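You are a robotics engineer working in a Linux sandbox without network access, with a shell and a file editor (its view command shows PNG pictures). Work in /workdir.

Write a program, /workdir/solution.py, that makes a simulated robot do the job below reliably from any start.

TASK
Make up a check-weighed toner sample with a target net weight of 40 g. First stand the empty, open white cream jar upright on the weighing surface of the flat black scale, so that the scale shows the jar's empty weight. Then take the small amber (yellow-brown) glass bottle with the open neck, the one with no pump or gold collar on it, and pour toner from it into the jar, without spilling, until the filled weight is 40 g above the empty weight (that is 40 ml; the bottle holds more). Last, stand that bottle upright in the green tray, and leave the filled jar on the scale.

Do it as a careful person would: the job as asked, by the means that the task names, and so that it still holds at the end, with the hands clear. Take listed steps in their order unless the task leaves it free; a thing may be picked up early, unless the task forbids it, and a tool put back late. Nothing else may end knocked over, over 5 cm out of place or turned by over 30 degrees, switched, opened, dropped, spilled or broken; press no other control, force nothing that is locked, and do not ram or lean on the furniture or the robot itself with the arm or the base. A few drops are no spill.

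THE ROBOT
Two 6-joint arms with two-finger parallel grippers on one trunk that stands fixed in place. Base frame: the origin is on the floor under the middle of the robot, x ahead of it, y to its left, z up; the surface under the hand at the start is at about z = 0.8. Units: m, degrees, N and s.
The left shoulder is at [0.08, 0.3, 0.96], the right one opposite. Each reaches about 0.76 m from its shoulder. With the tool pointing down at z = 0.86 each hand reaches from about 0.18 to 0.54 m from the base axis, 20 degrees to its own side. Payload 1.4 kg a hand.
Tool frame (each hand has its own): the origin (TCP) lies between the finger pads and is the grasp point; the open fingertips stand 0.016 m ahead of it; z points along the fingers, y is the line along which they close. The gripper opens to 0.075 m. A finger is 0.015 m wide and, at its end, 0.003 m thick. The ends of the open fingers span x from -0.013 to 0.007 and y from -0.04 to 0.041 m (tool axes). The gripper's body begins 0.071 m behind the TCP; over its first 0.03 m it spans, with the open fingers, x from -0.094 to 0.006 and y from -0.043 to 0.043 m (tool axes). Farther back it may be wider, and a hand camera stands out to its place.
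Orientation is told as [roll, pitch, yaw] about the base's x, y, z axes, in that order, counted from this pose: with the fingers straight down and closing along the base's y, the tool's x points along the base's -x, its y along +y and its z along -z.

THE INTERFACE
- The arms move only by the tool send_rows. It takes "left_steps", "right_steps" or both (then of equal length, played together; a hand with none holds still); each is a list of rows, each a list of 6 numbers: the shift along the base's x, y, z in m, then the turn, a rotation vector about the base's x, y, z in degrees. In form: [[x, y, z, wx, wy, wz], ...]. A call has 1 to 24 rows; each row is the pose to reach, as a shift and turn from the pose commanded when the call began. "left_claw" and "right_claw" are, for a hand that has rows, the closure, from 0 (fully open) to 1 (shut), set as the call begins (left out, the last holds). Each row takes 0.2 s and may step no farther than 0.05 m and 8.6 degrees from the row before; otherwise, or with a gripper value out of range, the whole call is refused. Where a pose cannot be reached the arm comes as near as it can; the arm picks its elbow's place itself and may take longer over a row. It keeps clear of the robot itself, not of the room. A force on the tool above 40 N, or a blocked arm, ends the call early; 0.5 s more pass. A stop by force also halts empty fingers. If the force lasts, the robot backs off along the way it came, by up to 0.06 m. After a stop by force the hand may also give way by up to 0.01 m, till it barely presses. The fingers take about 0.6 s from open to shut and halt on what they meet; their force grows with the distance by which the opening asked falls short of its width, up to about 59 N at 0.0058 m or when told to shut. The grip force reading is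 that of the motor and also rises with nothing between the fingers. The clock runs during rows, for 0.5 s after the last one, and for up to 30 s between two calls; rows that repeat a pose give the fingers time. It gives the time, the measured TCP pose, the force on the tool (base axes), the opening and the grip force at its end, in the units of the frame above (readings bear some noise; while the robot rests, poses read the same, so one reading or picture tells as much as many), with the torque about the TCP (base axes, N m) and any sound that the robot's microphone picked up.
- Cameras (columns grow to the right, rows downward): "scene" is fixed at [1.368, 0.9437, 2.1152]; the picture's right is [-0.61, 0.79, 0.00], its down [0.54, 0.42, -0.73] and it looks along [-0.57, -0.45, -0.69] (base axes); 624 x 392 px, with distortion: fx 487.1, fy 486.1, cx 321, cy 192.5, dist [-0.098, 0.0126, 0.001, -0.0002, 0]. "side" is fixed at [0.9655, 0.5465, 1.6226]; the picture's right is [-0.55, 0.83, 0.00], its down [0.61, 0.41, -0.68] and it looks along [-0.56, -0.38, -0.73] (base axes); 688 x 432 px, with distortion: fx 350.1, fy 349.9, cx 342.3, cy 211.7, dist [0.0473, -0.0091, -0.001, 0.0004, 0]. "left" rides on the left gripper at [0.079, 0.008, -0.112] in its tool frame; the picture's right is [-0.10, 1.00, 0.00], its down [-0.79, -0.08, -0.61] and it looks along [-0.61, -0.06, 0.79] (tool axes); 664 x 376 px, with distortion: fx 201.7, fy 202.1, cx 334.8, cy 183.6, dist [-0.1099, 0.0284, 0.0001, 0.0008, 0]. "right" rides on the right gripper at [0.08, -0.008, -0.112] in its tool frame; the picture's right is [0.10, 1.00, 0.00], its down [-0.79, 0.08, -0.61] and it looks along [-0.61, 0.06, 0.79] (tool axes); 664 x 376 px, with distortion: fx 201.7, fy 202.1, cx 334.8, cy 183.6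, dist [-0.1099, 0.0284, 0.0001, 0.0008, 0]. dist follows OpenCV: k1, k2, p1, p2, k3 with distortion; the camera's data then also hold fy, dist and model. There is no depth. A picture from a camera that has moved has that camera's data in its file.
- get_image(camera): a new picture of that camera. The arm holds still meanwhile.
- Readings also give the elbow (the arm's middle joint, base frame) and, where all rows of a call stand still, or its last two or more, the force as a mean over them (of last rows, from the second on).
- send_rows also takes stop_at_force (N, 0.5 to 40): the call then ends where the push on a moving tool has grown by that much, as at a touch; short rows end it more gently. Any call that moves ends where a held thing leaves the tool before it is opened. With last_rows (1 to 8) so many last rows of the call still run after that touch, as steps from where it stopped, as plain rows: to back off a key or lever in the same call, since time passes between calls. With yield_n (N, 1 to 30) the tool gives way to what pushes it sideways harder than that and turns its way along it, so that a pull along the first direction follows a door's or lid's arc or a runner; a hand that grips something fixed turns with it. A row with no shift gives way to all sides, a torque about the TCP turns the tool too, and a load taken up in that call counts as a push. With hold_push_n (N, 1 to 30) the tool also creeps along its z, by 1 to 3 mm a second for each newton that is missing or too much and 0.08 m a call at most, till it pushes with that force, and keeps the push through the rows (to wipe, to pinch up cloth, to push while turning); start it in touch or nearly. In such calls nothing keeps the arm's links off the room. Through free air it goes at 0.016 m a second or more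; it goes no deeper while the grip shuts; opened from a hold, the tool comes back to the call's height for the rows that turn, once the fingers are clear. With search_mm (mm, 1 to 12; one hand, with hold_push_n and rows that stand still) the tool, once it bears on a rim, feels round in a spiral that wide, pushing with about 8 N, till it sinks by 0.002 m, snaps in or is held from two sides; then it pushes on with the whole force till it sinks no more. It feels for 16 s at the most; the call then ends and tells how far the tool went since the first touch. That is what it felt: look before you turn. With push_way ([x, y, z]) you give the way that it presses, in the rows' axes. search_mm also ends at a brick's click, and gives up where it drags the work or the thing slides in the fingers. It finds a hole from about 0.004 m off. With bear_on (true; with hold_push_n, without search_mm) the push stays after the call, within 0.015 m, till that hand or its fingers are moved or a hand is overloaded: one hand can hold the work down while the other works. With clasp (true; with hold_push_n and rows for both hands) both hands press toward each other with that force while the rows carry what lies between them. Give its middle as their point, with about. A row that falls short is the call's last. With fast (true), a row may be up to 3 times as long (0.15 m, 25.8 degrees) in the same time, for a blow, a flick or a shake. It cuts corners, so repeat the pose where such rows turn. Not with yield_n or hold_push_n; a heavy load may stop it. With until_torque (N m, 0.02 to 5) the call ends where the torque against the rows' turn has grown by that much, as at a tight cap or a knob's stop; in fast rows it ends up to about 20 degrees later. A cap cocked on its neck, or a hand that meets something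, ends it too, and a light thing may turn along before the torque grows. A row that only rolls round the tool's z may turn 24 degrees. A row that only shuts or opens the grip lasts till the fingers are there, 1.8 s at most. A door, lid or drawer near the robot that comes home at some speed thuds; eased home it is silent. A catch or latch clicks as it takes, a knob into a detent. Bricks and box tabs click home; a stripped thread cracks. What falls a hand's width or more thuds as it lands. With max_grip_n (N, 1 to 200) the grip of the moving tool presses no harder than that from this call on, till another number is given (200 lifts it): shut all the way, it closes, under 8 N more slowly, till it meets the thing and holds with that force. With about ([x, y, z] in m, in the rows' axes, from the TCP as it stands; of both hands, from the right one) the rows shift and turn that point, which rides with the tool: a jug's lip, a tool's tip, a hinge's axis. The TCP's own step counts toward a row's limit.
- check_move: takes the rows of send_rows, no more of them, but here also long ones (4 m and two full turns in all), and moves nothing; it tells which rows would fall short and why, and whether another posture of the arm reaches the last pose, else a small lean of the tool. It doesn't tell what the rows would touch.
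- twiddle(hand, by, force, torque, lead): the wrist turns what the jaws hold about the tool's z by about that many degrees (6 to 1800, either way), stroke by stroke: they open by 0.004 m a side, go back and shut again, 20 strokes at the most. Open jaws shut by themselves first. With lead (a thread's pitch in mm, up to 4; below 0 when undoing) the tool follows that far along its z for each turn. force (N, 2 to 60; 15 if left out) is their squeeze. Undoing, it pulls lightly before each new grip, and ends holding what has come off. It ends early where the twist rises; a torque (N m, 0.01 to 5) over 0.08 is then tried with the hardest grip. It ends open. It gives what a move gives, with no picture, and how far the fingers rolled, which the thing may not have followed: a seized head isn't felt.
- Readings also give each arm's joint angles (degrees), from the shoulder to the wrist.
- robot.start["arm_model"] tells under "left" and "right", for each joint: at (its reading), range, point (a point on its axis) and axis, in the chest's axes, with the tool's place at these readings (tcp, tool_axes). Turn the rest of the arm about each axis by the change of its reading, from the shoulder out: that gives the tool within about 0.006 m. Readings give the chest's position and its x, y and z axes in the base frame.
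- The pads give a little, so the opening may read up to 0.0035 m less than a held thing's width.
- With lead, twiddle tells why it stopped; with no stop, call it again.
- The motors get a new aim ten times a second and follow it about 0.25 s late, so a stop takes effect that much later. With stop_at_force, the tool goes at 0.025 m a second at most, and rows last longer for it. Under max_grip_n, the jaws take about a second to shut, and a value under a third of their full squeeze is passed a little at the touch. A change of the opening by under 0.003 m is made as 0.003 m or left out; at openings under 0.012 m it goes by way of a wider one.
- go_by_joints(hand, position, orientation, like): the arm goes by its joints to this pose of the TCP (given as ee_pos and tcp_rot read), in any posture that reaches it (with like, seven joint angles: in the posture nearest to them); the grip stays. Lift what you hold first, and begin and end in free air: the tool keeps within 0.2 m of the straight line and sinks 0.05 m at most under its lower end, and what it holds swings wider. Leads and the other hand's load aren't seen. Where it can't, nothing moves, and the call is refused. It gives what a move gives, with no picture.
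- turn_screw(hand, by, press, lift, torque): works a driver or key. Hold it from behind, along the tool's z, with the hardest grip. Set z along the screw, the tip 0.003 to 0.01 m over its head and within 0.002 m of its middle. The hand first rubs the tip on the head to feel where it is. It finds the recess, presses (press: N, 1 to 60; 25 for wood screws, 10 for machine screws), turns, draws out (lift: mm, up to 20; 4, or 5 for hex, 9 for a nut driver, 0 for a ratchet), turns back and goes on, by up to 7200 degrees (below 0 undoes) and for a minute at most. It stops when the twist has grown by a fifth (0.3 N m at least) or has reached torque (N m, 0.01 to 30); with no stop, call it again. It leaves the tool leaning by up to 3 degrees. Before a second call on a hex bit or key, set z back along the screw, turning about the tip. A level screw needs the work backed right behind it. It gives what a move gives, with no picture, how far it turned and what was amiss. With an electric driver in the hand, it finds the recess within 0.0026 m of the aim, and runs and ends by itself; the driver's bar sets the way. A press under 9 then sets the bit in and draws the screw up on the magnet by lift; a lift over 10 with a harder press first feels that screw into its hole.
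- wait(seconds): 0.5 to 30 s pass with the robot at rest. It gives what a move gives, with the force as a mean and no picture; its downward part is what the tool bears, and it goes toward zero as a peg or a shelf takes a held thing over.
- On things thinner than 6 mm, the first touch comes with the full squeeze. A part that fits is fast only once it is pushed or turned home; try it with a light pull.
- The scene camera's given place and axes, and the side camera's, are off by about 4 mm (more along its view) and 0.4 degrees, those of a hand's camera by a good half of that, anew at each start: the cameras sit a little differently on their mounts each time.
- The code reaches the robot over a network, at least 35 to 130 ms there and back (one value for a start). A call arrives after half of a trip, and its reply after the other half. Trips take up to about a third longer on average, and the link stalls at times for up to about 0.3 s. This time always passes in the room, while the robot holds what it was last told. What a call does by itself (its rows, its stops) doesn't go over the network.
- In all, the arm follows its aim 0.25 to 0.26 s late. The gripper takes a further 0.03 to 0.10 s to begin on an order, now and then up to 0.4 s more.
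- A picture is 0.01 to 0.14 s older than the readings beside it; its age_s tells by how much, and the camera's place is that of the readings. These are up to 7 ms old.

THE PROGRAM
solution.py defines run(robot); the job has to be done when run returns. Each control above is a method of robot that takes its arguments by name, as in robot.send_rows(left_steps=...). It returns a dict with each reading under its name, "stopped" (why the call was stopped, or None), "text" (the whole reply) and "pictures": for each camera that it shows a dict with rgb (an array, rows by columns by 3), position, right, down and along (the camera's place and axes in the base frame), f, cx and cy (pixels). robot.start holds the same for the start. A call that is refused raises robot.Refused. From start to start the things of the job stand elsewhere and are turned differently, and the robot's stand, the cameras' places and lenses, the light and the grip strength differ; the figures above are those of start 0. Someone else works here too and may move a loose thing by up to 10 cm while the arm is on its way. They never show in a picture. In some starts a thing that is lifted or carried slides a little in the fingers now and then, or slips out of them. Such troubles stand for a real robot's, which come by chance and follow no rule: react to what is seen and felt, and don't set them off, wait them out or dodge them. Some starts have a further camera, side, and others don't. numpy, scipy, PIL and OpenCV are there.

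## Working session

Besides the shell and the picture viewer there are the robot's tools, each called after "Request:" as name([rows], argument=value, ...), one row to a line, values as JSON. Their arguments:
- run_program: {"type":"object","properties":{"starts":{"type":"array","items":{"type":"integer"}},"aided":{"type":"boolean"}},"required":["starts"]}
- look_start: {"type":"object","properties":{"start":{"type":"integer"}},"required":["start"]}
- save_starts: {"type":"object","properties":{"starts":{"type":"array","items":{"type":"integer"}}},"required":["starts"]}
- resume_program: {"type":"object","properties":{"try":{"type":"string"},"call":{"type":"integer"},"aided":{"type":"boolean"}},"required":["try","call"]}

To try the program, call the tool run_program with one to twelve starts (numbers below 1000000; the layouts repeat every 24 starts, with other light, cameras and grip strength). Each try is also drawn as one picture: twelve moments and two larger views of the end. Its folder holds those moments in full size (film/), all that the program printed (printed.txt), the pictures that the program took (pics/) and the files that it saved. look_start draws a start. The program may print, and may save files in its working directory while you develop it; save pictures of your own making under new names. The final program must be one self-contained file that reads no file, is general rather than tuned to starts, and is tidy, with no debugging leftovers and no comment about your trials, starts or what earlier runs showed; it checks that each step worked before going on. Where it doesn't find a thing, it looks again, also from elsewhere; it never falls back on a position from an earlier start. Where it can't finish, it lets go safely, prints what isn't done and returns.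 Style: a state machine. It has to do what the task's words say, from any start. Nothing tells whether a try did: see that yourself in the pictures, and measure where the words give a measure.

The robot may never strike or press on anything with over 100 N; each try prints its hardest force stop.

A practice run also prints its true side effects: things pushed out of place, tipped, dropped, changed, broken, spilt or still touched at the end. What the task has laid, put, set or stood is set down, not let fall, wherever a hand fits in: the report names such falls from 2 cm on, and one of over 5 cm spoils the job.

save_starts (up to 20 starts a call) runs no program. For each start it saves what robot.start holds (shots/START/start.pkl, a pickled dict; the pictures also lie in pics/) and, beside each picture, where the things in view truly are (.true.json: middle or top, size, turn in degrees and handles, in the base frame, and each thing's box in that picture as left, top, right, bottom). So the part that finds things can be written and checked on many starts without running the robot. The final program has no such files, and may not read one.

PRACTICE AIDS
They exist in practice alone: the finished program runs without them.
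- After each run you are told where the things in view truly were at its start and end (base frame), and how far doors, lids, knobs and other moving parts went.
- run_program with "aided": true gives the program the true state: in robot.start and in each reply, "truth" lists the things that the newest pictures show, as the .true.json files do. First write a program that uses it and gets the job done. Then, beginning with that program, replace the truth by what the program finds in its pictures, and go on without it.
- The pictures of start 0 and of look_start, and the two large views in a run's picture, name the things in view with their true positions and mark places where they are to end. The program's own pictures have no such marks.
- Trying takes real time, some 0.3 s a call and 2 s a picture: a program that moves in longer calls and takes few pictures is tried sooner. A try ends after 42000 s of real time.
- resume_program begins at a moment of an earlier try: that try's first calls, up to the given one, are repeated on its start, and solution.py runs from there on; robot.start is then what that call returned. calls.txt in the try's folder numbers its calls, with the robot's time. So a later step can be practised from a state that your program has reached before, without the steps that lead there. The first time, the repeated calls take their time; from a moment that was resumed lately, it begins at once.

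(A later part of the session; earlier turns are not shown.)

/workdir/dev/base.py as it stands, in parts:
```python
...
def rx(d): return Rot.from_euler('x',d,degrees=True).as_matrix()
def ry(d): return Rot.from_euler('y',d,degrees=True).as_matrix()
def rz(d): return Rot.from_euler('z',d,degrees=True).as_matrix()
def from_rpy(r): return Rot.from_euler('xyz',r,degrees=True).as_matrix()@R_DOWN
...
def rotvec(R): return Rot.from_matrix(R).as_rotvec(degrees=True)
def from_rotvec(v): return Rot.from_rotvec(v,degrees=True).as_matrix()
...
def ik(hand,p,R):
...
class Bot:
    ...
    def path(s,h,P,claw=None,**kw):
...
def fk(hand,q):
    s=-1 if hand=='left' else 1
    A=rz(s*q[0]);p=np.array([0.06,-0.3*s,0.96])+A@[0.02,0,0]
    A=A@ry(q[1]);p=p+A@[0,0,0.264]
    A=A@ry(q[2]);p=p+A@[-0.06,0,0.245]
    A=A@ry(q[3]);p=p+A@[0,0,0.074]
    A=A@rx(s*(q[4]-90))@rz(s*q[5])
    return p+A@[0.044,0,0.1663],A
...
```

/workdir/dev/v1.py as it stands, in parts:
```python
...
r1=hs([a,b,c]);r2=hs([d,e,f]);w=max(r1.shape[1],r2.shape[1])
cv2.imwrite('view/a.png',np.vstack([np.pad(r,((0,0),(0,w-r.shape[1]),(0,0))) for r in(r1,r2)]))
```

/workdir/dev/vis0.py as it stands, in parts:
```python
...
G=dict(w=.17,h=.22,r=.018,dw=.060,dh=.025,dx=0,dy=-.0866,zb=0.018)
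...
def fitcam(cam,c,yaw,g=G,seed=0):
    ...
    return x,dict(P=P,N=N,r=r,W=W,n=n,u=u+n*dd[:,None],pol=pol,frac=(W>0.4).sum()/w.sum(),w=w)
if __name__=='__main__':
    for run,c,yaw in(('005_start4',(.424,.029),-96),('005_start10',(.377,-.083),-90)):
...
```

```bash
cd /workdir; cat > dev/cal2.py <<'E'
import sys;sys.path.insert(0,'dev')
from vis0 import *
import os
from scipy.optimize import least_squares
G.update(h=.22,r=.019,dw=.0626,dh=.0259,dy=-.087)
runs=(('005_start4',(.424,.029),-96),('005_start10',(.377,-.083),-90))
D={}
if not os.path.exists('view/cal.pkl'):
  for r in runs:
    L=[l for l in pickle.load(open(f'runs/{r[0]}/log.pkl','rb')) if l['tag']=='cal']
    for l in L:
        h=l['cam'];best=max((fitcam(l['pic'],r[1],r[2],G,s) for s in range(2)),key=lambda a:a[1]['frac']);x,i=best
        if i['frac']<.75:continue
        p=np.array(l['read'][h+'_ee_pos']);R=from_rpy(l['read'][h+'_tcp_rot']);cp=l['pic']['position']
        D.setdefault((r[0],h),[]).append((ik(h,p,R)[0],p,R,cp+x[:3]+from_rotvec(x[3:])@(p-cp),from_rotvec(x[3:])@R,np.delete(l['read'][h+'_joint angles'],2)))
  pickle.dump(D,open('view/cal.pkl','wb'))
D=pickle.load(open('view/cal.pkl','rb'))
def chain(hand,q):
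    s=-1 if hand=='left' else 1
    O=[];X=[]
    p=np.array([0.06,-0.3*s,0.96]);A=rz(s*q[0]);O.append(p);X.append(s*A[:,2]);p=p+A@[0.02,0,0]
    for a,d in((q[1],[0,0,.264]),(q[2],[-.06,0,.245]),(q[3],[0,0,.074])):
        A=A@ry(a);O.append(p);X.append(A[:,1]);p=p+A@d
    A=A@rx(s*(q[4]-90));O.append(p);X.append(s*A[:,0]);A=A@rz(s*q[5]);O.append(p);X.append(s*A[:,2])
    tcp=p+A@[0.044,0,0.1663]
    M=[(1.5,(O[1]+O[2])/2),(1.0,(O[2]+O[3])/2),(.45,O[3]),(.4,O[4]),(.8,O[4]+A@[0.005,0,.06])]
    tau=[sum(np.cross(c-O[i],[0,0,-9.8*m])@X[i] for m,c in M[max(0,i-1):]) for i in range(6)]
    return np.array(tau)
models={'off':'','off+tool':'t','off+base':'b','off+base+tool':'bt','off+flex':'f','off+flex+base':'fb','off+flex+tool':'ft','off+gain':'g','off+gain+base':'gb','all':'fbtg'}
for name,m in models.items():
  for (r,h),S in D.items():
    T=[chain(h,s[0]) for s in S]
    def errs(y):
        E=[]
        for (q,p,R,pt,Rt,_),tau in zip(S,T):
            pm,Rm=fk(h,q+y[:6]+('f' in m)*y[12:18]*tau/[1,8,6,2,1,1]+('g' in m)*y[18:24]*(q-[0,20,90,50,90,0])/60)
            pm=pm+(('t' in m)*Rm@y[6:9]+('b' in m)*y[9:12])*1e-3;Rm=Rm@from_rotvec(y[24:27])
            E.append(np.r_[(pt-pm)*1e3,rotvec(Rt@Rm.T)])
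        return np.array(E)
    f=least_squares(lambda y:np.r_[(errs(y)/[1.5,1.5,1.5,.4,.4,.4]).ravel(),y/([4]*6+[15]*6+[2]*12+[.3]*3)],np.zeros(27),loss='soft_l1',max_nfev=15)
    y=f.x.round(1);print(name,r[-2:],h[0],len(S),'med',np.median(np.abs(errs(f.x)),0).round(1),'q',y[:6],*[(k,y[a:b]) for k,a,b in(('t',6,9),('b',9,12),('f',12,18),('g',18,24)) if k in m])
E
time python3 dev/cal2.py | sed 's/array//g; s/  */ /g'
```

```text
off t4 l 21 med [5.8 4.1 4.4 0.3 0.4 0.2] q [ 1.7 -4.9 5.1 -5.2 1.4 3.8]
off t4 r 17 med [3.8 6.2 3.5 0.2 0.2 0.2] q [-0.5 -3.5 2.6 -1.4 -0.8 3.3]
off 10 l 19 med [1.7 1.5 1.3 0.3 0.1 0.1] q [ 0.3 -0.5 -0.1 0.5 1.1 -2. ]
off 10 r 21 med [0.7 1.6 2. 0.3 0.3 0.2] q [-0.3 1.5 -2. 3.1 1.5 -0.4]
off+tool t4 l 21 med [2.2 2. 3.4 0.3 0.3 0.2] q [ 1.8 -3.2 5.7 -7.5 1.4 4. ] ('t', ([ 7.1, 2.2, -14.1]))
off+tool t4 r 17 med [1.5 1.8 2.2 0.2 0.2 0.2] q [-0.2 -1.8 3.2 -3.8 -0.8 2.4] ('t', ([ 6.2, 3. , -15.9]))
off+tool 10 l 19 med [1. 0.3 1. 0.3 0.2 0.2] q [ 0.5 0.3 0.2 -0.6 1.2 -2.1] ('t', ([ 1.7, -1.6, -7.9]))
off+tool 10 r 21 med [1. 1.6 2.2 0.3 0.2 0.2] q [-0.5 1.5 -2.3 3.3 1.6 -1. ] ('t', ([1. , 1.8, 1.1]))
off+base t4 l 21 med [3.1 1.7 1. 0.2 0.1 0.1] q [ 0.1 -0.2 -0.3 -4.4 1. 2.2] ('b', ([-26.5, 2.1, 1.9]))
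off+base t4 r 17 med [2.5 3. 2.6 0.2 0.2 0.1] q [-0. -0.4 0.5 -2.6 -0.6 3.2] ('b', ([-12.4, -13.2, 7.2]))
off+base 10 l 19 med [2.1 1. 0.6 0.3 0.1 0.1] q [ 0.2 1.2 -1.8 0.5 1.1 -2. ] ('b', ([-6.3, 5.9, 2.3]))
off+base 10 r 21 med [1.3 1.6 1.4 0.2 0.2 0.2] q [ 0.6 0.2 -1.1 3.4 1.5 1.1] ('b', ([ 8.2, -3. , -2.1]))
off+base+tool t4 l 21 med [1. 1.1 1.1 0.2 0.1 0.1] q [ 0.1 0.9 -2.2 -3.6 1.1 2.4] ('t', ([ 7. , 1.3, -2.2])) ('b', ([-25.1, 3.2, -1.1]))
off+base+tool t4 r 17 med [0.8 0.6 0.4 0.2 0.2 0.2] q [-0.2 -0.1 0.1 -2.5 -0.6 2.5] ('t', ([ 6.1, 2.3, -8.9])) ('b', ([-10. , -7.2, 0.4]))
off+base+tool 10 l 19 med [0.5 0.7 0.9 0.2 0.1 0.1] q [ 0.2 0.7 -0.9 0.1 1.2 -2.4] ('t', ([ 1.8, -1.3, -6.8])) ('b', ([-3.4, 0.7, -1.6]))
off+base+tool 10 r 21 med [0.7 1. 0.9 0.2 0.2 0.2] q [ 0.6 -0.3 0.6 2.2 1.5 -0. ] ('t', ([ 1.2, 2. , -6.8])) ('b', ([12.1, -0.8, -3.1]))
off+flex t4 l 21 med [5.8 5.3 1.8 0.4 0.4 0.2] q [ 1.9 -8.2 7. -5.2 1.5 4. ] ('f', ([ 0. , 3.1, -2. , 1.7, 0.6, 0.5]))
off+flex t4 r 17 med [3.6 6.5 1.6 0.2 0.3 0.2] q [-0.4 -5.1 0.3 -1.4 -0.7 2.7] ('f', ([-0. , 1.6, 2.4, 1.5, -0.2, -0.4]))
off+flex 10 l 19 med [1.7 1.3 0.5 0.4 0.1 0.1] q [ 0.3 -1.5 -0.2 0.3 1.1 -1.9] ('f', ([0. , 0.9, 0.1, 1.4, 0.7, 0.4]))
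off+flex 10 r 21 med [1. 1.5 1.2 0.3 0.2 0.2] q [-0.4 2.6 -2.2 3. 1.5 -0.3] ('f', ([-0. , -1.5, 0.4, -0.1, -0.5, -0. ]))
off+flex+base t4 l 21 med [2.7 1.6 0.8 0.2 0.1 0.1] q [ 0.1 -0.8 -1. -4.5 1.1 2.2] ('b', ([-26.1, 1.9, 2.1])) ('f', ([-0. , 0.5, 0.9, 0.4, -0.8, 0.6]))
off+flex+base t4 r 17 med [2.6 3. 1.5 0.2 0.1 0.2] q [ 0. -0.4 -3.2 -2.8 -0.5 3. ] ('b', ([-12.8, -13.5, 7.6])) ('f', ([ 0. , 0.1, 4. , 0.2, -0.5, -0.1]))
off+flex+base 10 l 19 med [1.6 1.1 0.6 0.2 0.1 0.1] q [ 0.2 1.3 -3.2 0.5 1.1 -2. ] ('b', ([-7.1, 6.3, 1.7])) ('f', ([-0. , 0.1, 1. , 1.3, -0.2, 0.2]))
off+flex+base 10 r 21 med [0.7 1.3 1. 0.2 0.3 0.2] q [ 0.7 0.6 -0.7 2.7 1.5 1.1] ('b', ([ 8.1, -3.4, 0.4])) ('f', ([ 0. , -0.4, 0.1, 1. , 0.2, 0.4]))
off+flex+tool t4 l 21 med [1.5 2.8 1.3 0.4 0.3 0.2] q [ 1.9 -5.5 9.7 -7. 1.5 4.1] ('t', ([ 6.6, 1.8, -12.3])) ('f', ([-0. , 2. , -4.5, 0.4, 0.2, 0.6]))
off+flex+tool t4 r 17 med [1.7 1.5 1.2 0.2 0.2 0.1] q [-0.2 -2.7 3.2 -3.7 -0.6 2.5] ('t', ([ 5.9, 2.8, -16. ])) ('f', ([-0. , 0.9, 0.1, -0.6, -0.5, 0.1]))
off+flex+tool 10 l 19 med [1. 0.6 0.7 0.4 0.1 0.2] q [ 0.5 -0.3 0.1 -0.7 1.2 -2.1] ('t', ([ 1.6, -1.6, -7.7])) ('f', ([ 0. , 0.5, 0.2, 0.2, -0.3, 0.4]))
off+flex+tool 10 r 21 med [1.1 1.4 1.2 0.3 0.3 0.1] q [-0.6 2.7 -1.7 3.2 1.5 -1.1] ('t', ([1. , 2.2, 1. ])) ('f', ([ 0. , -1.6, -0.5, 0.2, -0.2, -0. ]))
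off+gain t4 l 21 med [5.3 3.8 1.4 0.3 0.4 0.4] q [ 0.9 -5.1 5.3 -4.7 1.5 3.8] ('g', ([ 1.7, 2.4, -1.4, -1.8, -0.2, -0.1]))
off+gain t4 r 17 med [3.1 2.3 1.6 0.2 0.2 0.6] q [-2.5 -4.4 3.8 -1.3 -0.5 2.7] ('g', ([ 3.2, 1.4, -1.3, -2.9, 0.5, 0.2]))
off+gain 10 l 19 med [1. 1. 0.8 0.3 0.1 0.1] q [-0.7 -0.7 0.1 0.5 1.2 -1.7] ('g', ([ 1.3, 1.3, 0.3, -0.7, 0.2, -0.1]))
off+gain 10 r 21 med [1.4 1.1 1.4 0.3 0.2 0.2] q [-0.2 1.4 -2.3 2.9 1.5 -0.6] ('g', ([-0.5, -0.6, 1.1, 0.5, 0. , 0.1]))
off+gain+base t4 l 21 med [2.3 1.7 0.9 0.1 0.1 0.1] q [ 0.1 -0.1 -0.5 -4.2 1. 2.2] ('b', ([-26.7, 2.2, 1.5])) ('g', ([-0.2, 0.6, 0.4, -0.2, 0.3, -0. ]))
off+gain+base t4 r 17 med [2.4 2.8 2.4 0.2 0.2 0.2] q [-0.5 -1.1 0.7 -2. -0.6 3. ] ('b', ([-10.1, -11.5, 4. ])) ('g', ([ 0.8, 0.4, -0.2, -0.9, 0.4, -0. ]))
off+gain+base 10 l 19 med [1.6 1.4 0.7 0.2 0.1 0.1] q [-0.1 1.1 -2.5 1.3 1.2 -1.9] ('b', ([-6.1, 5.4, -1.1])) ('g', ([ 0.4, 0.8, 0.7, -0.5, 0.3, -0.1]))
off+gain+base 10 r 21 med [0.7 1.1 0.9 0.2 0.3 0.1] q [ 0.7 0.6 -2.3 4. 1.5 0.8] ('b', ([ 7.4, -3.7, -4.8])) ('g', ([-0.1, 0.4, 1.2, 0.1, -0. , 0. ]))
all t4 l 21 med [0.6 0.8 0.8 0.2 0.1 0.1] q [-0.1 0.9 -2. -3.6 1.1 2.4] ('t', ([ 7.4, 1.2, -0. ])) ('b', ([-26.8, 4.7, 0.8])) ('f', ([ 0. , 0.4, -0.8, 0.5, 0.6, 0.6])) ('g', ([ 0.3, 0.7, 1.4, 0.5, 0.6, -0.1]))
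all t4 r 17 med [0.7 0.5 0.5 0.2 0.2 0.2] q [-0.3 -0. -0.1 -2.2 -0.6 2.4] ('t', ([ 6.3, 2.2, -8.5])) ('b', ([-10.7, -7.4, -1.1])) ('f', ([-0. , 0.1, -0.4, 0.6, 0.3, 0.1])) ('g', ([ 0.1, 0.2, 0.4, 0.2, 0.5, -0.1]))
all 10 l 19 med [0.5 0.5 0.9 0.2 0.1 0.1] q [ 0.1 0.3 -1.6 0.8 1.2 -2.4] ('t', ([ 2.1, -1.3, -5.4])) ('b', ([-4.6, 2. , -3.4])) ('f', ([-0. , 0.7, -0.3, 0.3, 0.9, 0.4])) ('g', ([ 0.1, 0.2, 0.8, -0.1, 0.8, -0. ]))
all 10 r 21 med [0.7 0.6 1. 0.2 0.2 0.1] q [ 0.7 0.2 -0.1 1.9 1.5 -0. ] ('t', ([ 1.5, 1.8, -5.8])) ('b', ([10.4, -2.1, -2.7])) ('f', ([-0. , 0.1, -0.3, 1.7, 1.1, 0.3])) ('g', ([-0.3, 0.3, 0.9, 1.6, 0.6, -0. ]))
real	2m13.829s
user	2m12.562s
sys	0m0.524s
```

```bash
cd /workdir; mkdir -p src; cat > src/10_geometry.py <<'E'
import itertools
import math

import cv2
import numpy as np
from scipy.spatial.transform import Rotation

HANDS = ("left", "right")
UP = np.array([0.0, 0.0, 1.0])

# ----------------------------------------------------------------------------
# Rotations and arm kinematics (m, degrees; everything takes stacked arrays)
# ----------------------------------------------------------------------------

FINGERS_DOWN = np.diag([-1.0, 1.0, -1.0])
JOINT_MIN = np.array([-148.0, -88.0, 2.0, -88.0, 2.0, -118.0])
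JOINT_MAX = np.array([173.0, 118.0, 175.0, 88.0, 178.0, 118.0])
SHOULDER_OFFSET = 0.02
UPPER_ARM = 0.264
FOREARM = np.array([-0.06, 0.0, 0.245])
WRIST_LINK = 0.074
WRIST_TO_TCP = np.array([0.044, 0.0, 0.1663])


def turn(axis, degrees):
    """Rotation about the x (0), y (1) or z (2) axis."""
    angle = np.radians(np.asarray(degrees, float))
    i, j = (axis + 1) % 3, (axis + 2) % 3
    R = np.zeros(angle.shape + (3, 3))
    R[..., axis, axis] = 1.0
    R[..., i, i] = R[..., j, j] = np.cos(angle)
    R[..., j, i] = np.sin(angle)
    R[..., i, j] = -np.sin(angle)
    return R


def from_rotvec(vector):
    return Rotation.from_rotvec(vector, degrees=True).as_matrix()


def to_rotvec(R):
    return Rotation.from_matrix(R).as_rotvec(degrees=True)


def apply(R, vector):
    return (R @ np.asarray(vector, float)[..., None])[..., 0]


def length(vector):
    return np.linalg.norm(vector, axis=-1)


def unit(vector):
    return vector / (length(vector)[..., None] + 1e-12)


def heading_of(vector):
    return np.degrees(np.arctan2(vector[..., 1], vector[..., 0]))


def toward(heading):
    return turn(2, heading)[..., 0]


def wrap(degrees):
    return (degrees + 180.0) % 360.0 - 180.0


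def at_height(point, z):
    point = np.array(point, float)
    point[..., 2] = z
    return point


def leaning(heading, lean):
    """Tool orientation whose fingers lean from straight down toward a heading."""
    return turn(2, heading) @ turn(1, -np.asarray(lean, float)) @ FINGERS_DOWN


def combinations(*axes):
    """Every combination of the axes' values, as one flat array for each axis."""
    return [a.ravel() for a in np.meshgrid(*axes, indexing="ij")]


class Chain:
    """One arm's linkage, with the offsets by which it differs from its readings."""

    def __init__(self, hand, error=np.zeros(9)):
        self.hand = hand
        self.sign = -1.0 if hand == "left" else 1.0
        self.offsets = error[:6]
        self.base = np.array([0.06, -0.3 * self.sign, 0.96]) + error[6:9]

    def links(self, joints):
        """Shoulder, elbow, forearm end, wrist and TCP, then the tool's orientation."""
        q = np.asarray(joints, float) + self.offsets
        R = turn(2, self.sign * q[..., 0])
        points = [self.base + R[..., 0] * SHOULDER_OFFSET]
        for i, link in ((1, UPPER_ARM * UP), (2, FOREARM), (3, WRIST_LINK * UP)):
            R = R @ turn(1, q[..., i])
            points.append(points[-1] + R @ link)
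        R = R @ turn(0, self.sign * (q[..., 4] - 90.0)) @ turn(2, self.sign * q[..., 5])
        points.append(points[-1] + R @ WRIST_TO_TCP)
        return points, R

    def pose(self, joints):
        points, R = self.links(joints)
        return points[-1], R

    def solve(self, position, R):
        """Joint readings for a tool pose, and their slack: degrees to the nearest
        joint limit or half the millimetres to full stretch; below 0 is out of reach."""
        wrist = position - R @ WRIST_TO_TCP - self.base
        yaw = heading_of(wrist)
        local = turn(2, -yaw) @ R
        swing = np.degrees(np.arcsin(np.clip(-local[..., 1, 2], -1.0, 1.0)))
        roll = np.degrees(np.arctan2(local[..., 1, 0], local[..., 1, 1]))
        pitch = np.arctan2(local[..., 0, 2], local[..., 2, 2])
        pitch = np.where(pitch < -np.pi / 2, pitch + 2 * np.pi, pitch)
        out = length(wrist[..., :2]) - SHOULDER_OFFSET - WRIST_LINK * np.sin(pitch)
        up = wrist[..., 2] - WRIST_LINK * np.cos(pitch)
        span, forearm = np.hypot(out, up), length(FOREARM)
        cosine = (span ** 2 - UPPER_ARM ** 2 - forearm ** 2) / (2 * UPPER_ARM * forearm)
        bend = np.arccos(np.clip(cosine, -1.0, 1.0))
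        shoulder = np.arctan2(out, up) - np.arctan2(
            forearm * np.sin(bend), UPPER_ARM + forearm * np.cos(bend))
        elbow = bend - np.arctan2(FOREARM[0], FOREARM[2])
        planar = np.degrees([shoulder, elbow, pitch - shoulder - elbow])
        q = np.stack([self.sign * yaw, *planar, 90.0 + self.sign * swing, self.sign * roll], -1)
        q = q - self.offsets
        slack = np.minimum(q - JOINT_MIN, JOINT_MAX - q).min(-1)
        return q, np.minimum(slack, 500.0 * (UPPER_ARM + forearm - span))


E
cat > src/20_camera.py <<'E'
# ----------------------------------------------------------------------------
# Cameras and outline fitting
# ----------------------------------------------------------------------------

class Picture:
    """A picture with its lens, and the image planes worked out from it."""

    def __init__(self, data):
        self.rgb = np.asarray(data["rgb"], np.float32)
        self.focal = np.array([data["f"], data.get("fy", data["f"])], float)
        self.centre = np.array([data["cx"], data["cy"]], float)
        self.dist = np.asarray(data.get("dist", np.zeros(5)), float)
        self.position = np.asarray(data["position"], float)
        axes = np.stack([data["right"], data["down"], data["along"]], 1)
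        self.axes = Rotation.from_matrix(axes).as_matrix()
        self.blockers = np.zeros((0, 4))
        self._planes = {}

    def placed(self, position, axes):
        """The same picture, taken to be made from another camera pose."""
        other = object.__new__(Picture)
        other.__dict__.update(self.__dict__, position=position, axes=axes)
        return other

    def nudged(self, twist):
        return self.placed(self.position + twist[:3], from_rotvec(twist[3:]) @ self.axes)

    def project(self, points):
        local = (points - self.position) @ self.axes
        depth = np.maximum(local[..., 2], 1e-3)
        x, y = np.clip(local[..., 0] / depth, -4, 4), np.clip(local[..., 1] / depth, -4, 4)
        k1, k2, p1, p2, k3 = self.dist
        r2 = x * x + y * y
        gain = 1 + r2 * (k1 + r2 * (k2 + r2 * k3))
        bent = np.stack([x * gain + 2 * p1 * x * y + p2 * (r2 + 2 * x * x),
                         y * gain + p1 * (r2 + 2 * y * y) + 2 * p2 * x * y], -1)
        return self.centre + self.focal * bent

    def inside(self, pixels, border=2):
        size = np.array(self.rgb.shape[1::-1])
        return ((pixels >= border) & (pixels <= size - 1 - border)).all(-1)

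    def shows(self, points, border=2):
        """Whether points lie in the frame with no part of the robot in front of them."""
        ray = points - self.position
        reach = length(ray)
        ray = ray / reach[..., None]
        clear = (ray @ self.axes[:, 2] > 0.3) & self.inside(self.project(points), border)
        offset, radius = self.blockers[:, :3] - self.position, self.blockers[:, 3]
        ahead = ray @ offset.T
        hit = ((offset ** 2).sum(1) - ahead ** 2 < radius ** 2) & (ahead > 0)
        return clear & ~(hit & (ahead < reach[..., None])).any(-1)

    def pixel_size(self, point):
        """Metres that one pixel covers at a point."""
        return length(point - self.position) / self.focal[0]

    def plane(self, name, blur=0.7):
        """'light' is the root of the brightness; 'amber' and 'green' are colour shares
        with the picture's own colour cast taken out, and 'vivid' is any colour."""
        key = (name, round(blur, 1))
        if key not in self._planes:
            if "balanced" not in self._planes:
                self._planes["balanced"] = white_balanced(self.rgb)
            r, g, b = cv2.split(cv2.GaussianBlur(self._planes["balanced"], (0, 0), blur))
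            total = (r + g + b) / 3 + 12.0
            if name == "light":
                plane = np.sqrt(total / 128.0)
            elif name == "amber":
                plane = (r - b) / total
            elif name == "green":
                plane = (g - np.maximum(r, b)) / total
            else:
                plane = (np.maximum(np.maximum(r, g), b) - np.minimum(np.minimum(r, g), b)) / total
            self._planes[key] = plane.astype(np.float32)
        return self._planes[key]

    def sample(self, name, pixels, blur=0.7):
        return sample(self.plane(name, blur), pixels)


def white_balanced(rgb):
    """Takes out the colour cast, given that most of the room is grey."""
    pixels = rgb[::3, ::3].reshape(-1, 3)
    pixels = pixels[(pixels.min(1) > 35) & (pixels.max(1) < 240)]
    if len(pixels) < 100:
        return rgb
    shares = pixels / pixels.mean(1, keepdims=True)
    cast = np.median(shares, 0)
    for spread in (0.08, 0.05):
        near = length(shares - cast) < spread
        if near.any():
            cast = np.median(shares[near], 0)
    return (rgb / cast).astype(np.float32)


def sample(plane, pixels):
    flat = pixels.reshape(-1, 2).astype(np.float32)
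    count = len(flat)
    flat = np.pad(flat, ((0, -count % 1024), (0, 0))).reshape(-1, 1024, 2)
    values = cv2.remap(plane, flat, None, cv2.INTER_LINEAR, borderMode=cv2.BORDER_REPLICATE)
    return values.ravel()[:count].reshape(pixels.shape[:-1])


class Outline:
    """Points on a thing's edges: the edge's tangent there, a direction that points
    out across it, and whether the outside is lighter (1), darker (-1) or either (0)."""

    def __init__(self, points, tangents, outward, polarity):
        self.points, self.tangents, self.outward = points, tangents, outward
        self.polarity = np.asarray(polarity, float)

    def seen_in(self, picture):
        """The points' pixels and the edges' outward normals in the picture."""
        pixels = picture.project(self.points)
        along = picture.project(self.points + 1e-4 * self.tangents) - pixels
        out = picture.project(self.points + 1e-4 * self.outward) - pixels
        normals = unit(np.stack([along[..., 1], -along[..., 0]], -1))
        return pixels, normals * np.sign((normals * out).sum(-1))[..., None]

    def signed(self, step):
        return np.where(self.polarity == 0, np.abs(step), step * self.polarity)


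def edge_steps(picture, name, pixels, normals, blur):
    """How much lighter a plane is just outside the edge points than just inside."""
    reach = 1.3 * blur * normals
    return picture.sample(name, pixels + reach, blur) - picture.sample(name, pixels - reach, blur)


class Fit:
    """Result of fit_outline: the values, how well the edges pin them down (inverse
    covariance), and the share of the visible outline that lies on an edge."""

    def __init__(self, values, information, support, visible):
        self.values, self.information = values, information
        self.support, self.visible = support, visible


def fit_outline(model, sigma, start=None, search=True, contrast=0.06, planes=("light",)):
    """Fits values, expected at 0 within sigma, so that model(values), a picture and an
    outline, lies on the picture's edges: a random search first, then least squares."""
    sigma = np.asarray(sigma, float)
    count = len(sigma)
    mean = np.zeros(count) if start is None else np.asarray(start) / sigma

    def linearised(at):
        picture, outline = model(at * sigma)
        pixels, normals = outline.seen_in(picture)
        moved = [model((at + 1e-3 * e) * sigma) for e in np.eye(count)]
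        jacobian = np.stack([(p.project(o.points) - pixels) * 1e3 for p, o in moved], -1)
        return picture, outline, pixels, normals, jacobian, picture.shows(outline.points)

    def response(picture, outline, pixels, normals, blur):
        steps = [edge_steps(picture, name, pixels, normals, blur) for name in planes]
        return sum(outline.signed(step) for step in steps)

    if search:
        random, spread = np.random.default_rng(0), np.eye(count)
        for blur in (4.0, 3.0, 3.0, 2.0, 2.0, 1.4, 1.4):
            picture, outline, pixels, normals, jacobian, visible = linearised(mean)
            trials = random.multivariate_normal(np.zeros(count), spread, 1200)
            moved = pixels + np.einsum("nij,tj->tni", jacobian, trials)
            evidence = np.tanh(response(picture, outline, moved, normals, blur) / (2 * contrast))
            score = (evidence * (visible & picture.inside(moved))).sum(1)
            best = trials[np.argsort(score - 0.5 * ((mean + trials) ** 2).sum(1))[-60:]]
            mean, spread = mean + best.mean(0), 1.3 * np.atleast_2d(np.cov(best.T))
    for reach in (5.0, 3.0, 2.0, 2.0):
        picture, outline, pixels, normals, jacobian, visible = linearised(mean)
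        offsets = np.arange(-reach, reach + 0.1, 0.5)
        probes = pixels + offsets[:, None, None] * normals
        profile = response(picture, outline, probes, normals, 0.7).T
        peak = profile.max(1)
        near = np.abs(offsets - offsets[profile.argmax(1), None]) < 1.6
        crest = np.clip(profile - 0.6 * peak[:, None], 0, None) * near
        found = crest @ offsets / (crest.sum(1) + 1e-9)
        trust = visible * np.clip(peak / contrast, 0, 1)
        rows, step = np.einsum("nij,ni->nj", jacobian, normals), np.zeros(count)
        for _ in range(6):
            weight = trust / (1 + ((found - rows @ step) / (0.35 * reach)) ** 2)
            information = rows.T @ (rows * weight[:, None])
            step = np.linalg.solve(information + np.eye(count), rows.T @ (weight * found) - mean)
        mean = mean + step
    support = (weight > 0.4).sum() / max(visible.sum(), 1)
    return Fit(mean * sigma, information / np.outer(sigma, sigma), support, visible.mean())


E
cat > dev/lib.py <<'E'
import glob,pickle,sys,json,os
import numpy as np
np.set_printoptions(precision=4,suppress=True,linewidth=200)
_src=''.join(open(f).read() for f in sorted(glob.glob('/workdir/src/*.py')))
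exec(compile(_src,'solution_src','exec'),globals())
def from_rpy(r): return Rotation.from_euler('xyz',r,degrees=True).as_matrix()@FINGERS_DOWN
def hs(ims):
    h=max(i.shape[0] for i in ims);return np.hstack([np.pad(i,((0,h-i.shape[0]),(0,0),(0,0))) for i in ims])
def sheet(ims,cols,out):
    rows=[hs(ims[i:i+cols]) for i in range(0,len(ims),cols)];w=max(r.shape[1] for r in rows)
    cv2.imwrite(out,np.vstack([np.pad(r,((0,0),(0,w-r.shape[1]),(0,0))) for r in rows]))
def rect(pic,o,u,v,ur,vr,res,gamma=1.0,st=None):
    U,V=np.meshgrid(np.arange(*ur,res),np.arange(*vr,res))
    px=pic.project(o+U[...,None]*u+V[...,None]*v).astype(np.float32)
    im=cv2.remap(pic.rgb,px,None,cv2.INTER_CUBIC)[:,:,::-1]
    im=(np.clip(im/255.,0,1)**gamma*255).astype(np.uint8).copy()
    if st:
        for a in np.arange(np.ceil(ur[0]/st)*st,ur[1],st):
            x=int(round((a-ur[0])/res));im[::4,min(x,im.shape[1]-1)]=(0,0,255);cv2.putText(im,str(int(round(a*1000))),(x+1,12),0,0.35,(0,0,255))
        for a in np.arange(np.ceil(vr[0]/st)*st,vr[1],st):
            x=int(round((a-vr[0])/res));im[min(x,im.shape[0]-1),::4]=(0,0,255);cv2.putText(im,str(int(round(a*1000))),(0,x-1),0,0.35,(0,0,255))
    return im
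E
cat > dev/geo1.py <<'E'
from lib import *
from scipy.optimize import least_squares
def rrect(w,h,r,n1,n2,nc):
    P=[];N=[]
    for k,(a,b,n) in enumerate(((w,h,n1),(h,w,n2),(w,h,n1),(h,w,n2))):
        R=turn(2,90*k)
        for t in (np.arange(n)+.5)/n: P.append(R@[a/2,(b-2*r)*(t-.5),0]);N.append(R[:,0])
        for t in (np.arange(nc)+.5)*90/max(nc,1): d=toward(t);P.append(R@([a/2-r,b/2-r,0]+r*d));N.append(R@d)
    return np.array(P),np.array(N)
def model(g,c,yaw,eye):
    w,h,r,dw,dh,dy,dz,ez=g
    P,N=rrect(w,h,r,22,16,3);D,M=rrect(dw,dh,.001,6,14,0);R=turn(2,yaw)
    P=np.r_[P+[0,0,ez],D+[0,dy,dz]]@R.T+[c[0],c[1],.818];N=np.r_[N,M]@R.T
    pol=np.r_[np.ones(len(P)-len(D)),-np.ones(len(D))]
    keep=(pol<0)|(((eye-(np.array([c[0],c[1],.818])+np.r_[rrect(.17,.22,.019,22,16,3)[0],D]@R.T))*N).sum(1)<0)
    return Outline(P[keep],np.cross(UP,N[keep]),N[keep],pol[keep])
g0=np.array([.17,.22,.019,.0626,.0259,-.087,0,0])
if __name__=='__main__':
  runs=(('005_start4',(.424,.029),-96),('005_start10',(.377,-.083),-90));V=[]
  for k,r in enumerate(runs):
    for l in pickle.load(open(f'runs/{r[0]}/log.pkl','rb')):
        if l['tag']!='cal':continue
        pic=Picture(l['pic']);h=l['cam'];o=model(g0,r[1],r[2],pic.position)
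        f=fit_outline(lambda x:(pic.nudged(x),o),[.012]*3+[3.]*3)
        p=np.array(l['read'][h+'_ee_pos']);R=from_rpy(l['read'][h+'_tcp_rot'])
        if f.support<.75:print('low',k,h,round(f.support,2),end=';');continue
        pp=pic.nudged(f.values);u,n=o.seen_in(pp);d=np.arange(-2,2.1,.25)
        pr=o.signed(edge_steps(pp,'light',u+d[:,None,None]*n,n,.7)).T;pk=pr.max(1);cr=np.clip(pr-.6*pk[:,None],0,None);dd=cr@d/(cr.sum(1)+1e-9)
        V.append(dict(k=k,h=h,pic=pic,q=Chain(h).solve(p,R)[0],mp=R.T@(pic.position-p),mR=R.T@pic.axes,u=u+n*dd[:,None],n=n,w=(pk>.06)*pp.shows(o.points)*1.,x=f.values))
  print(len(V))
  def cam(v,y):
    p,R=Chain(v['h'],y[:9]).pose(v['q']);return v['pic'].placed(p+R@(v['mp']+y[9:12]),R@from_rotvec(y[12:15])@v['mR'])
  sy=np.array([1,.6,.6,3,3,3,.015,.015,.01,.002,.002,.002,.25,.25,.25]);sg=np.array([.003,.003,.003,.003,.003,.003,.001,.002]);sx=np.array([.001]*3+[.25]*3)
  Y=np.zeros((4,15));g=g0.copy();X=np.zeros((len(V),6))
  def res(v,y,g,x,o=None):
    r=runs[v['k']];o=o or model(g,r[1],r[2],v['pic'].position);return ((cam(v,y).nudged(x).project(o.points)-v['u'])*v['n']).sum(1)*v['w']/0.7
  for it in range(7):
    A=np.eye(68);b=np.r_[(Y/sy).ravel(),(g-g0)/sg];S=[]
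    for v,x in zip(V,X):
        a=v['k']*2+(v['h']=='right');y=Y[a];r=runs[v['k']];o=model(g,r[1],r[2],v['pic'].position);r0=res(v,y,g,x,o);W=1/(1+(r0/(1 if it>2 else 30))**2)
        J=np.zeros((len(r0),68))
        for i in range(15):J[:,a*15+i]=(res(v,y+np.eye(15)[i]*sy*1e-3,g,x,o)-r0)*1e3
        for i in range(8):J[:,60+i]=(res(v,y,g+np.eye(8)[i]*sg*1e-3,x)-r0)*1e3
        Jx=np.stack([(res(v,y,g,x+np.eye(6)[i]*sx*1e-3,o)-r0)*1e3 for i in range(6)],1)
        Hi=np.linalg.inv(Jx.T@(Jx*W[:,None])+np.eye(6));B=Jx.T@(J*W[:,None]);bx=Jx.T@(W*r0)+x/sx
        A+=J.T@(J*W[:,None])-B.T@Hi@B;b+=J.T@(W*r0)-B.T@Hi@bx;S.append((Hi,B,bx))
    d=-np.linalg.solve(A,b);Y+=d[:60].reshape(4,15)*sy;g+=d[60:]*sg
    for x,(Hi,B,bx) in zip(X,S):x-=Hi@(bx+B@d)*sx
  print('g',g,'+-',np.sqrt(np.diag(np.linalg.inv(A)))[60:]*sg);print((Y*([1]*6+[1e3]*6+[1]*3)).round(1));print('per-view rms',X.std(0))
  pickle.dump([(v['k'],v['h'],cam(v,Y[v['k']*2+(v['h']=='right')]).nudged(x).__dict__|{'_planes':{}}) for v,x in zip(V,X)],open('view/calib_views.pkl','wb'))
E
time python3 dev/geo1.py
```

```text
low 0 left 0.74;low 0 right 0.62;low 0 right 0.61;low 0 right 0.64;low 0 right 0.69;low 0 right 0.72;low 0 right 0.62;low 1 left 0.69;low 1 left 0.74;low 1 right 0.58;94
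g [ 0.1685  0.2187  0.0203  0.0611  0.025  -0.086   0.0004 -0.0014] +- [0.0004 0.0005 0.0002 0.0001 0.0001 0.0002 0.0009 0.0009]
[[  0.1   0.1  -0.2  -4.9   1.3   2.3 -23.8   0.1   1.4   3.7   1.    0.8  -0.   -0.   -0. ]
 [ -0.1  -0.    0.1  -2.4  -0.3   2.6 -10.3  -5.7   2.3   3.8   2.6  -3.8   0.1  -0.   -0.1]
 [  0.    0.3   0.2  -0.4   1.4  -2.5  -3.4  -3.9  -0.1  -0.3  -1.2  -3.6  -0.1  -0.2   0.1]
 [  0.5  -0.3   0.1   2.8   1.8   0.1  11.3   0.8  -4.4  -0.7   1.5  -1.1  -0.2  -0.4  -0. ]]
per-view rms [0.0005 0.0003 0.0004 0.1133 0.1313 0.1241]
real	0m33.501s
user	0m30.393s
sys	0m3.785s
```

```bash
cd /workdir; cat > dev/geo2.py <<'E'
from lib import *
V=[]
for k,h,d in pickle.load(open('view/calib_views.pkl','rb')):
    p=object.__new__(Picture);p.__dict__.update(d);V.append((k,h,p))
J={0:np.array([.32,-.169,.8]),1:np.array([.354,-.274,.8])};B={0:np.array([.416,.18,.8]),1:np.array([.51,.161,.8])}
ims=[]
for O,hh in((J,.056),(B,.088)):
    C=[]
    for k,h,p in V:
        c=O[k]+[0,0,hh/2];d=p.position-c;el=np.degrees(np.arcsin(d[2]/length(d)));px=p.project(c)
        if p.inside(px,35) and px[1]<190 and (abs(px[0]-335)>140 or px[1]<125) and (c-p.position)@p.axes[:,2]>0.03:C.append((el+length(d)*60,el,k,p))
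    C.sort(key=lambda a:a[0])
    for _,el,k,p in C[:4]:
        d=unit(at_height(p.position-O[k],0));u=np.cross(UP,d)
        im=rect(p,O[k],u,-UP,(-.05,.05),(-.1,.025),.00022,0.8,0.01);cv2.putText(im,'el %d'%el,(40,40),0,.6,(255,0,0));ims.append(im)
sheet(ims,4,'view/a.png')
E
python3 dev/geo2.py
```

```text
(no output)
```

View /workdir/view/a.png

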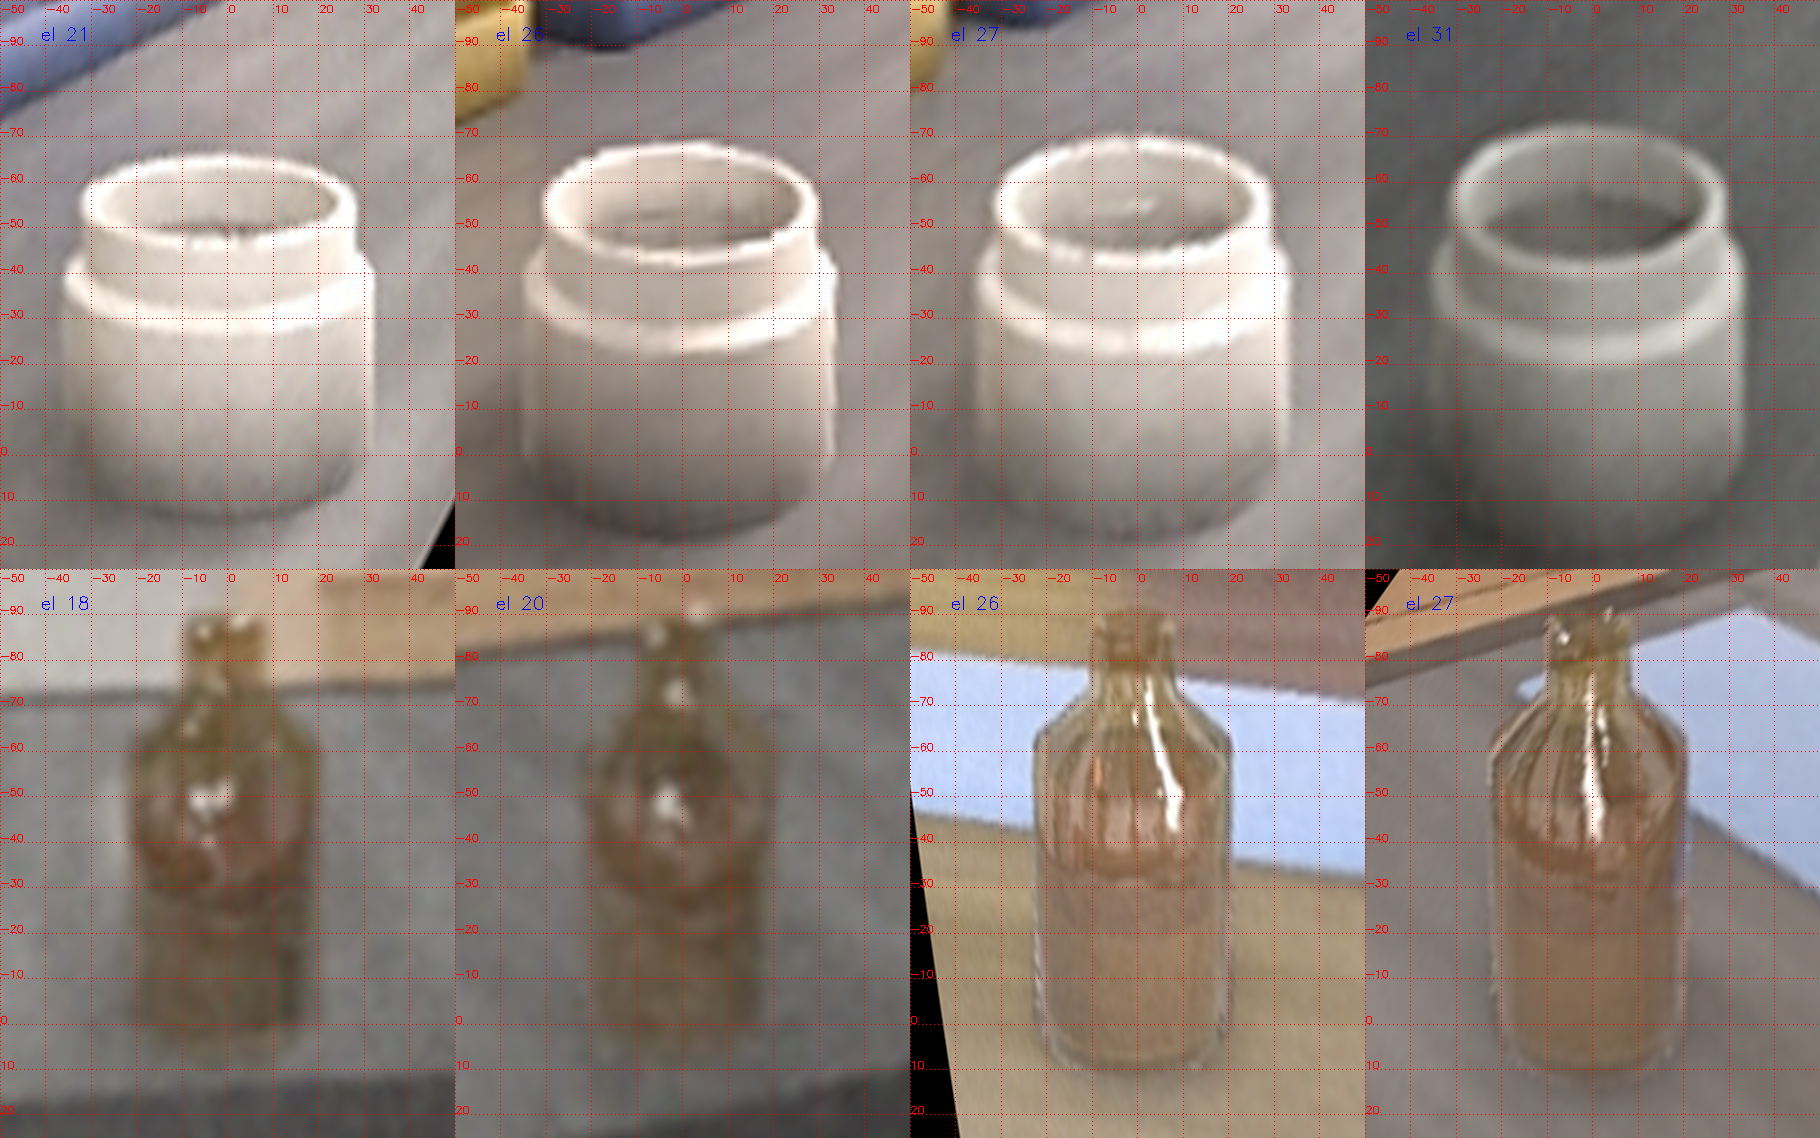

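```bash
cd /workdir; cat > dev/geo3.py <<'E'
from lib import *
X,Y=np.eye(3)[:2]
ims=[]
st=pickle.load(open('shots/7/start.pkl','rb'));p=Picture(st['pictures']['scene'])
ims.append(rect(p,np.array([.655,-.04,.835]),toward(92),toward(2),(-.15,.15),(-.12,.12),.0005,.8,.02))
st=pickle.load(open('shots/2/start.pkl','rb'));p=Picture(st['pictures']['scene'])
st2=pickle.load(open('shots/5/start.pkl','rb'));p2=Picture(st2['pictures']['scene'])
for z in(.852,):
    ims.append(rect(p,np.array([0,0,z]),Y,X,(-.45,.45),(-.2,.25),.0015,.5,.05))
    ims.append(rect(p2,np.array([0,0,z]),Y,X,(-.45,.45),(-.2,.25),.0015,.5,.05))
V=[]
for k,h,d in pickle.load(open('view/calib_views.pkl','rb')):
    q=object.__new__(Picture);q.__dict__.update(d);V.append((k,h,q))
T=np.array([.686,-.065,.835]);C=sorted([(length(q.position-T),i) for i,(k,h,q) in enumerate(V) if k==1 and q.project(T)[1]<150])
ims.append(rect(V[C[0][1]][2],T,toward(179),toward(89),(-.15,.15),(-.12,.12),.0005,.8,.02))
st3=pickle.load(open('shots/1/start.pkl','rb'));p3=Picture(st3['pictures']['scene'])
ims.append(rect(p3,np.array([.12,0,0]),Y,-UP,(-.45,.45),(-1.1,-.7),.0015,.5,.05))
st3=pickle.load(open('shots/16/start.pkl','rb'));p3=Picture(st3['pictures']['scene'])
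ims.append(rect(p3,np.array([0,0,.852]),Y,X,(-.45,.45),(-.2,.25),.0015,.5,.05))
sheet(ims,3,'view/a.png')
E
python3 dev/geo3.py
```

```text
(no output)
```

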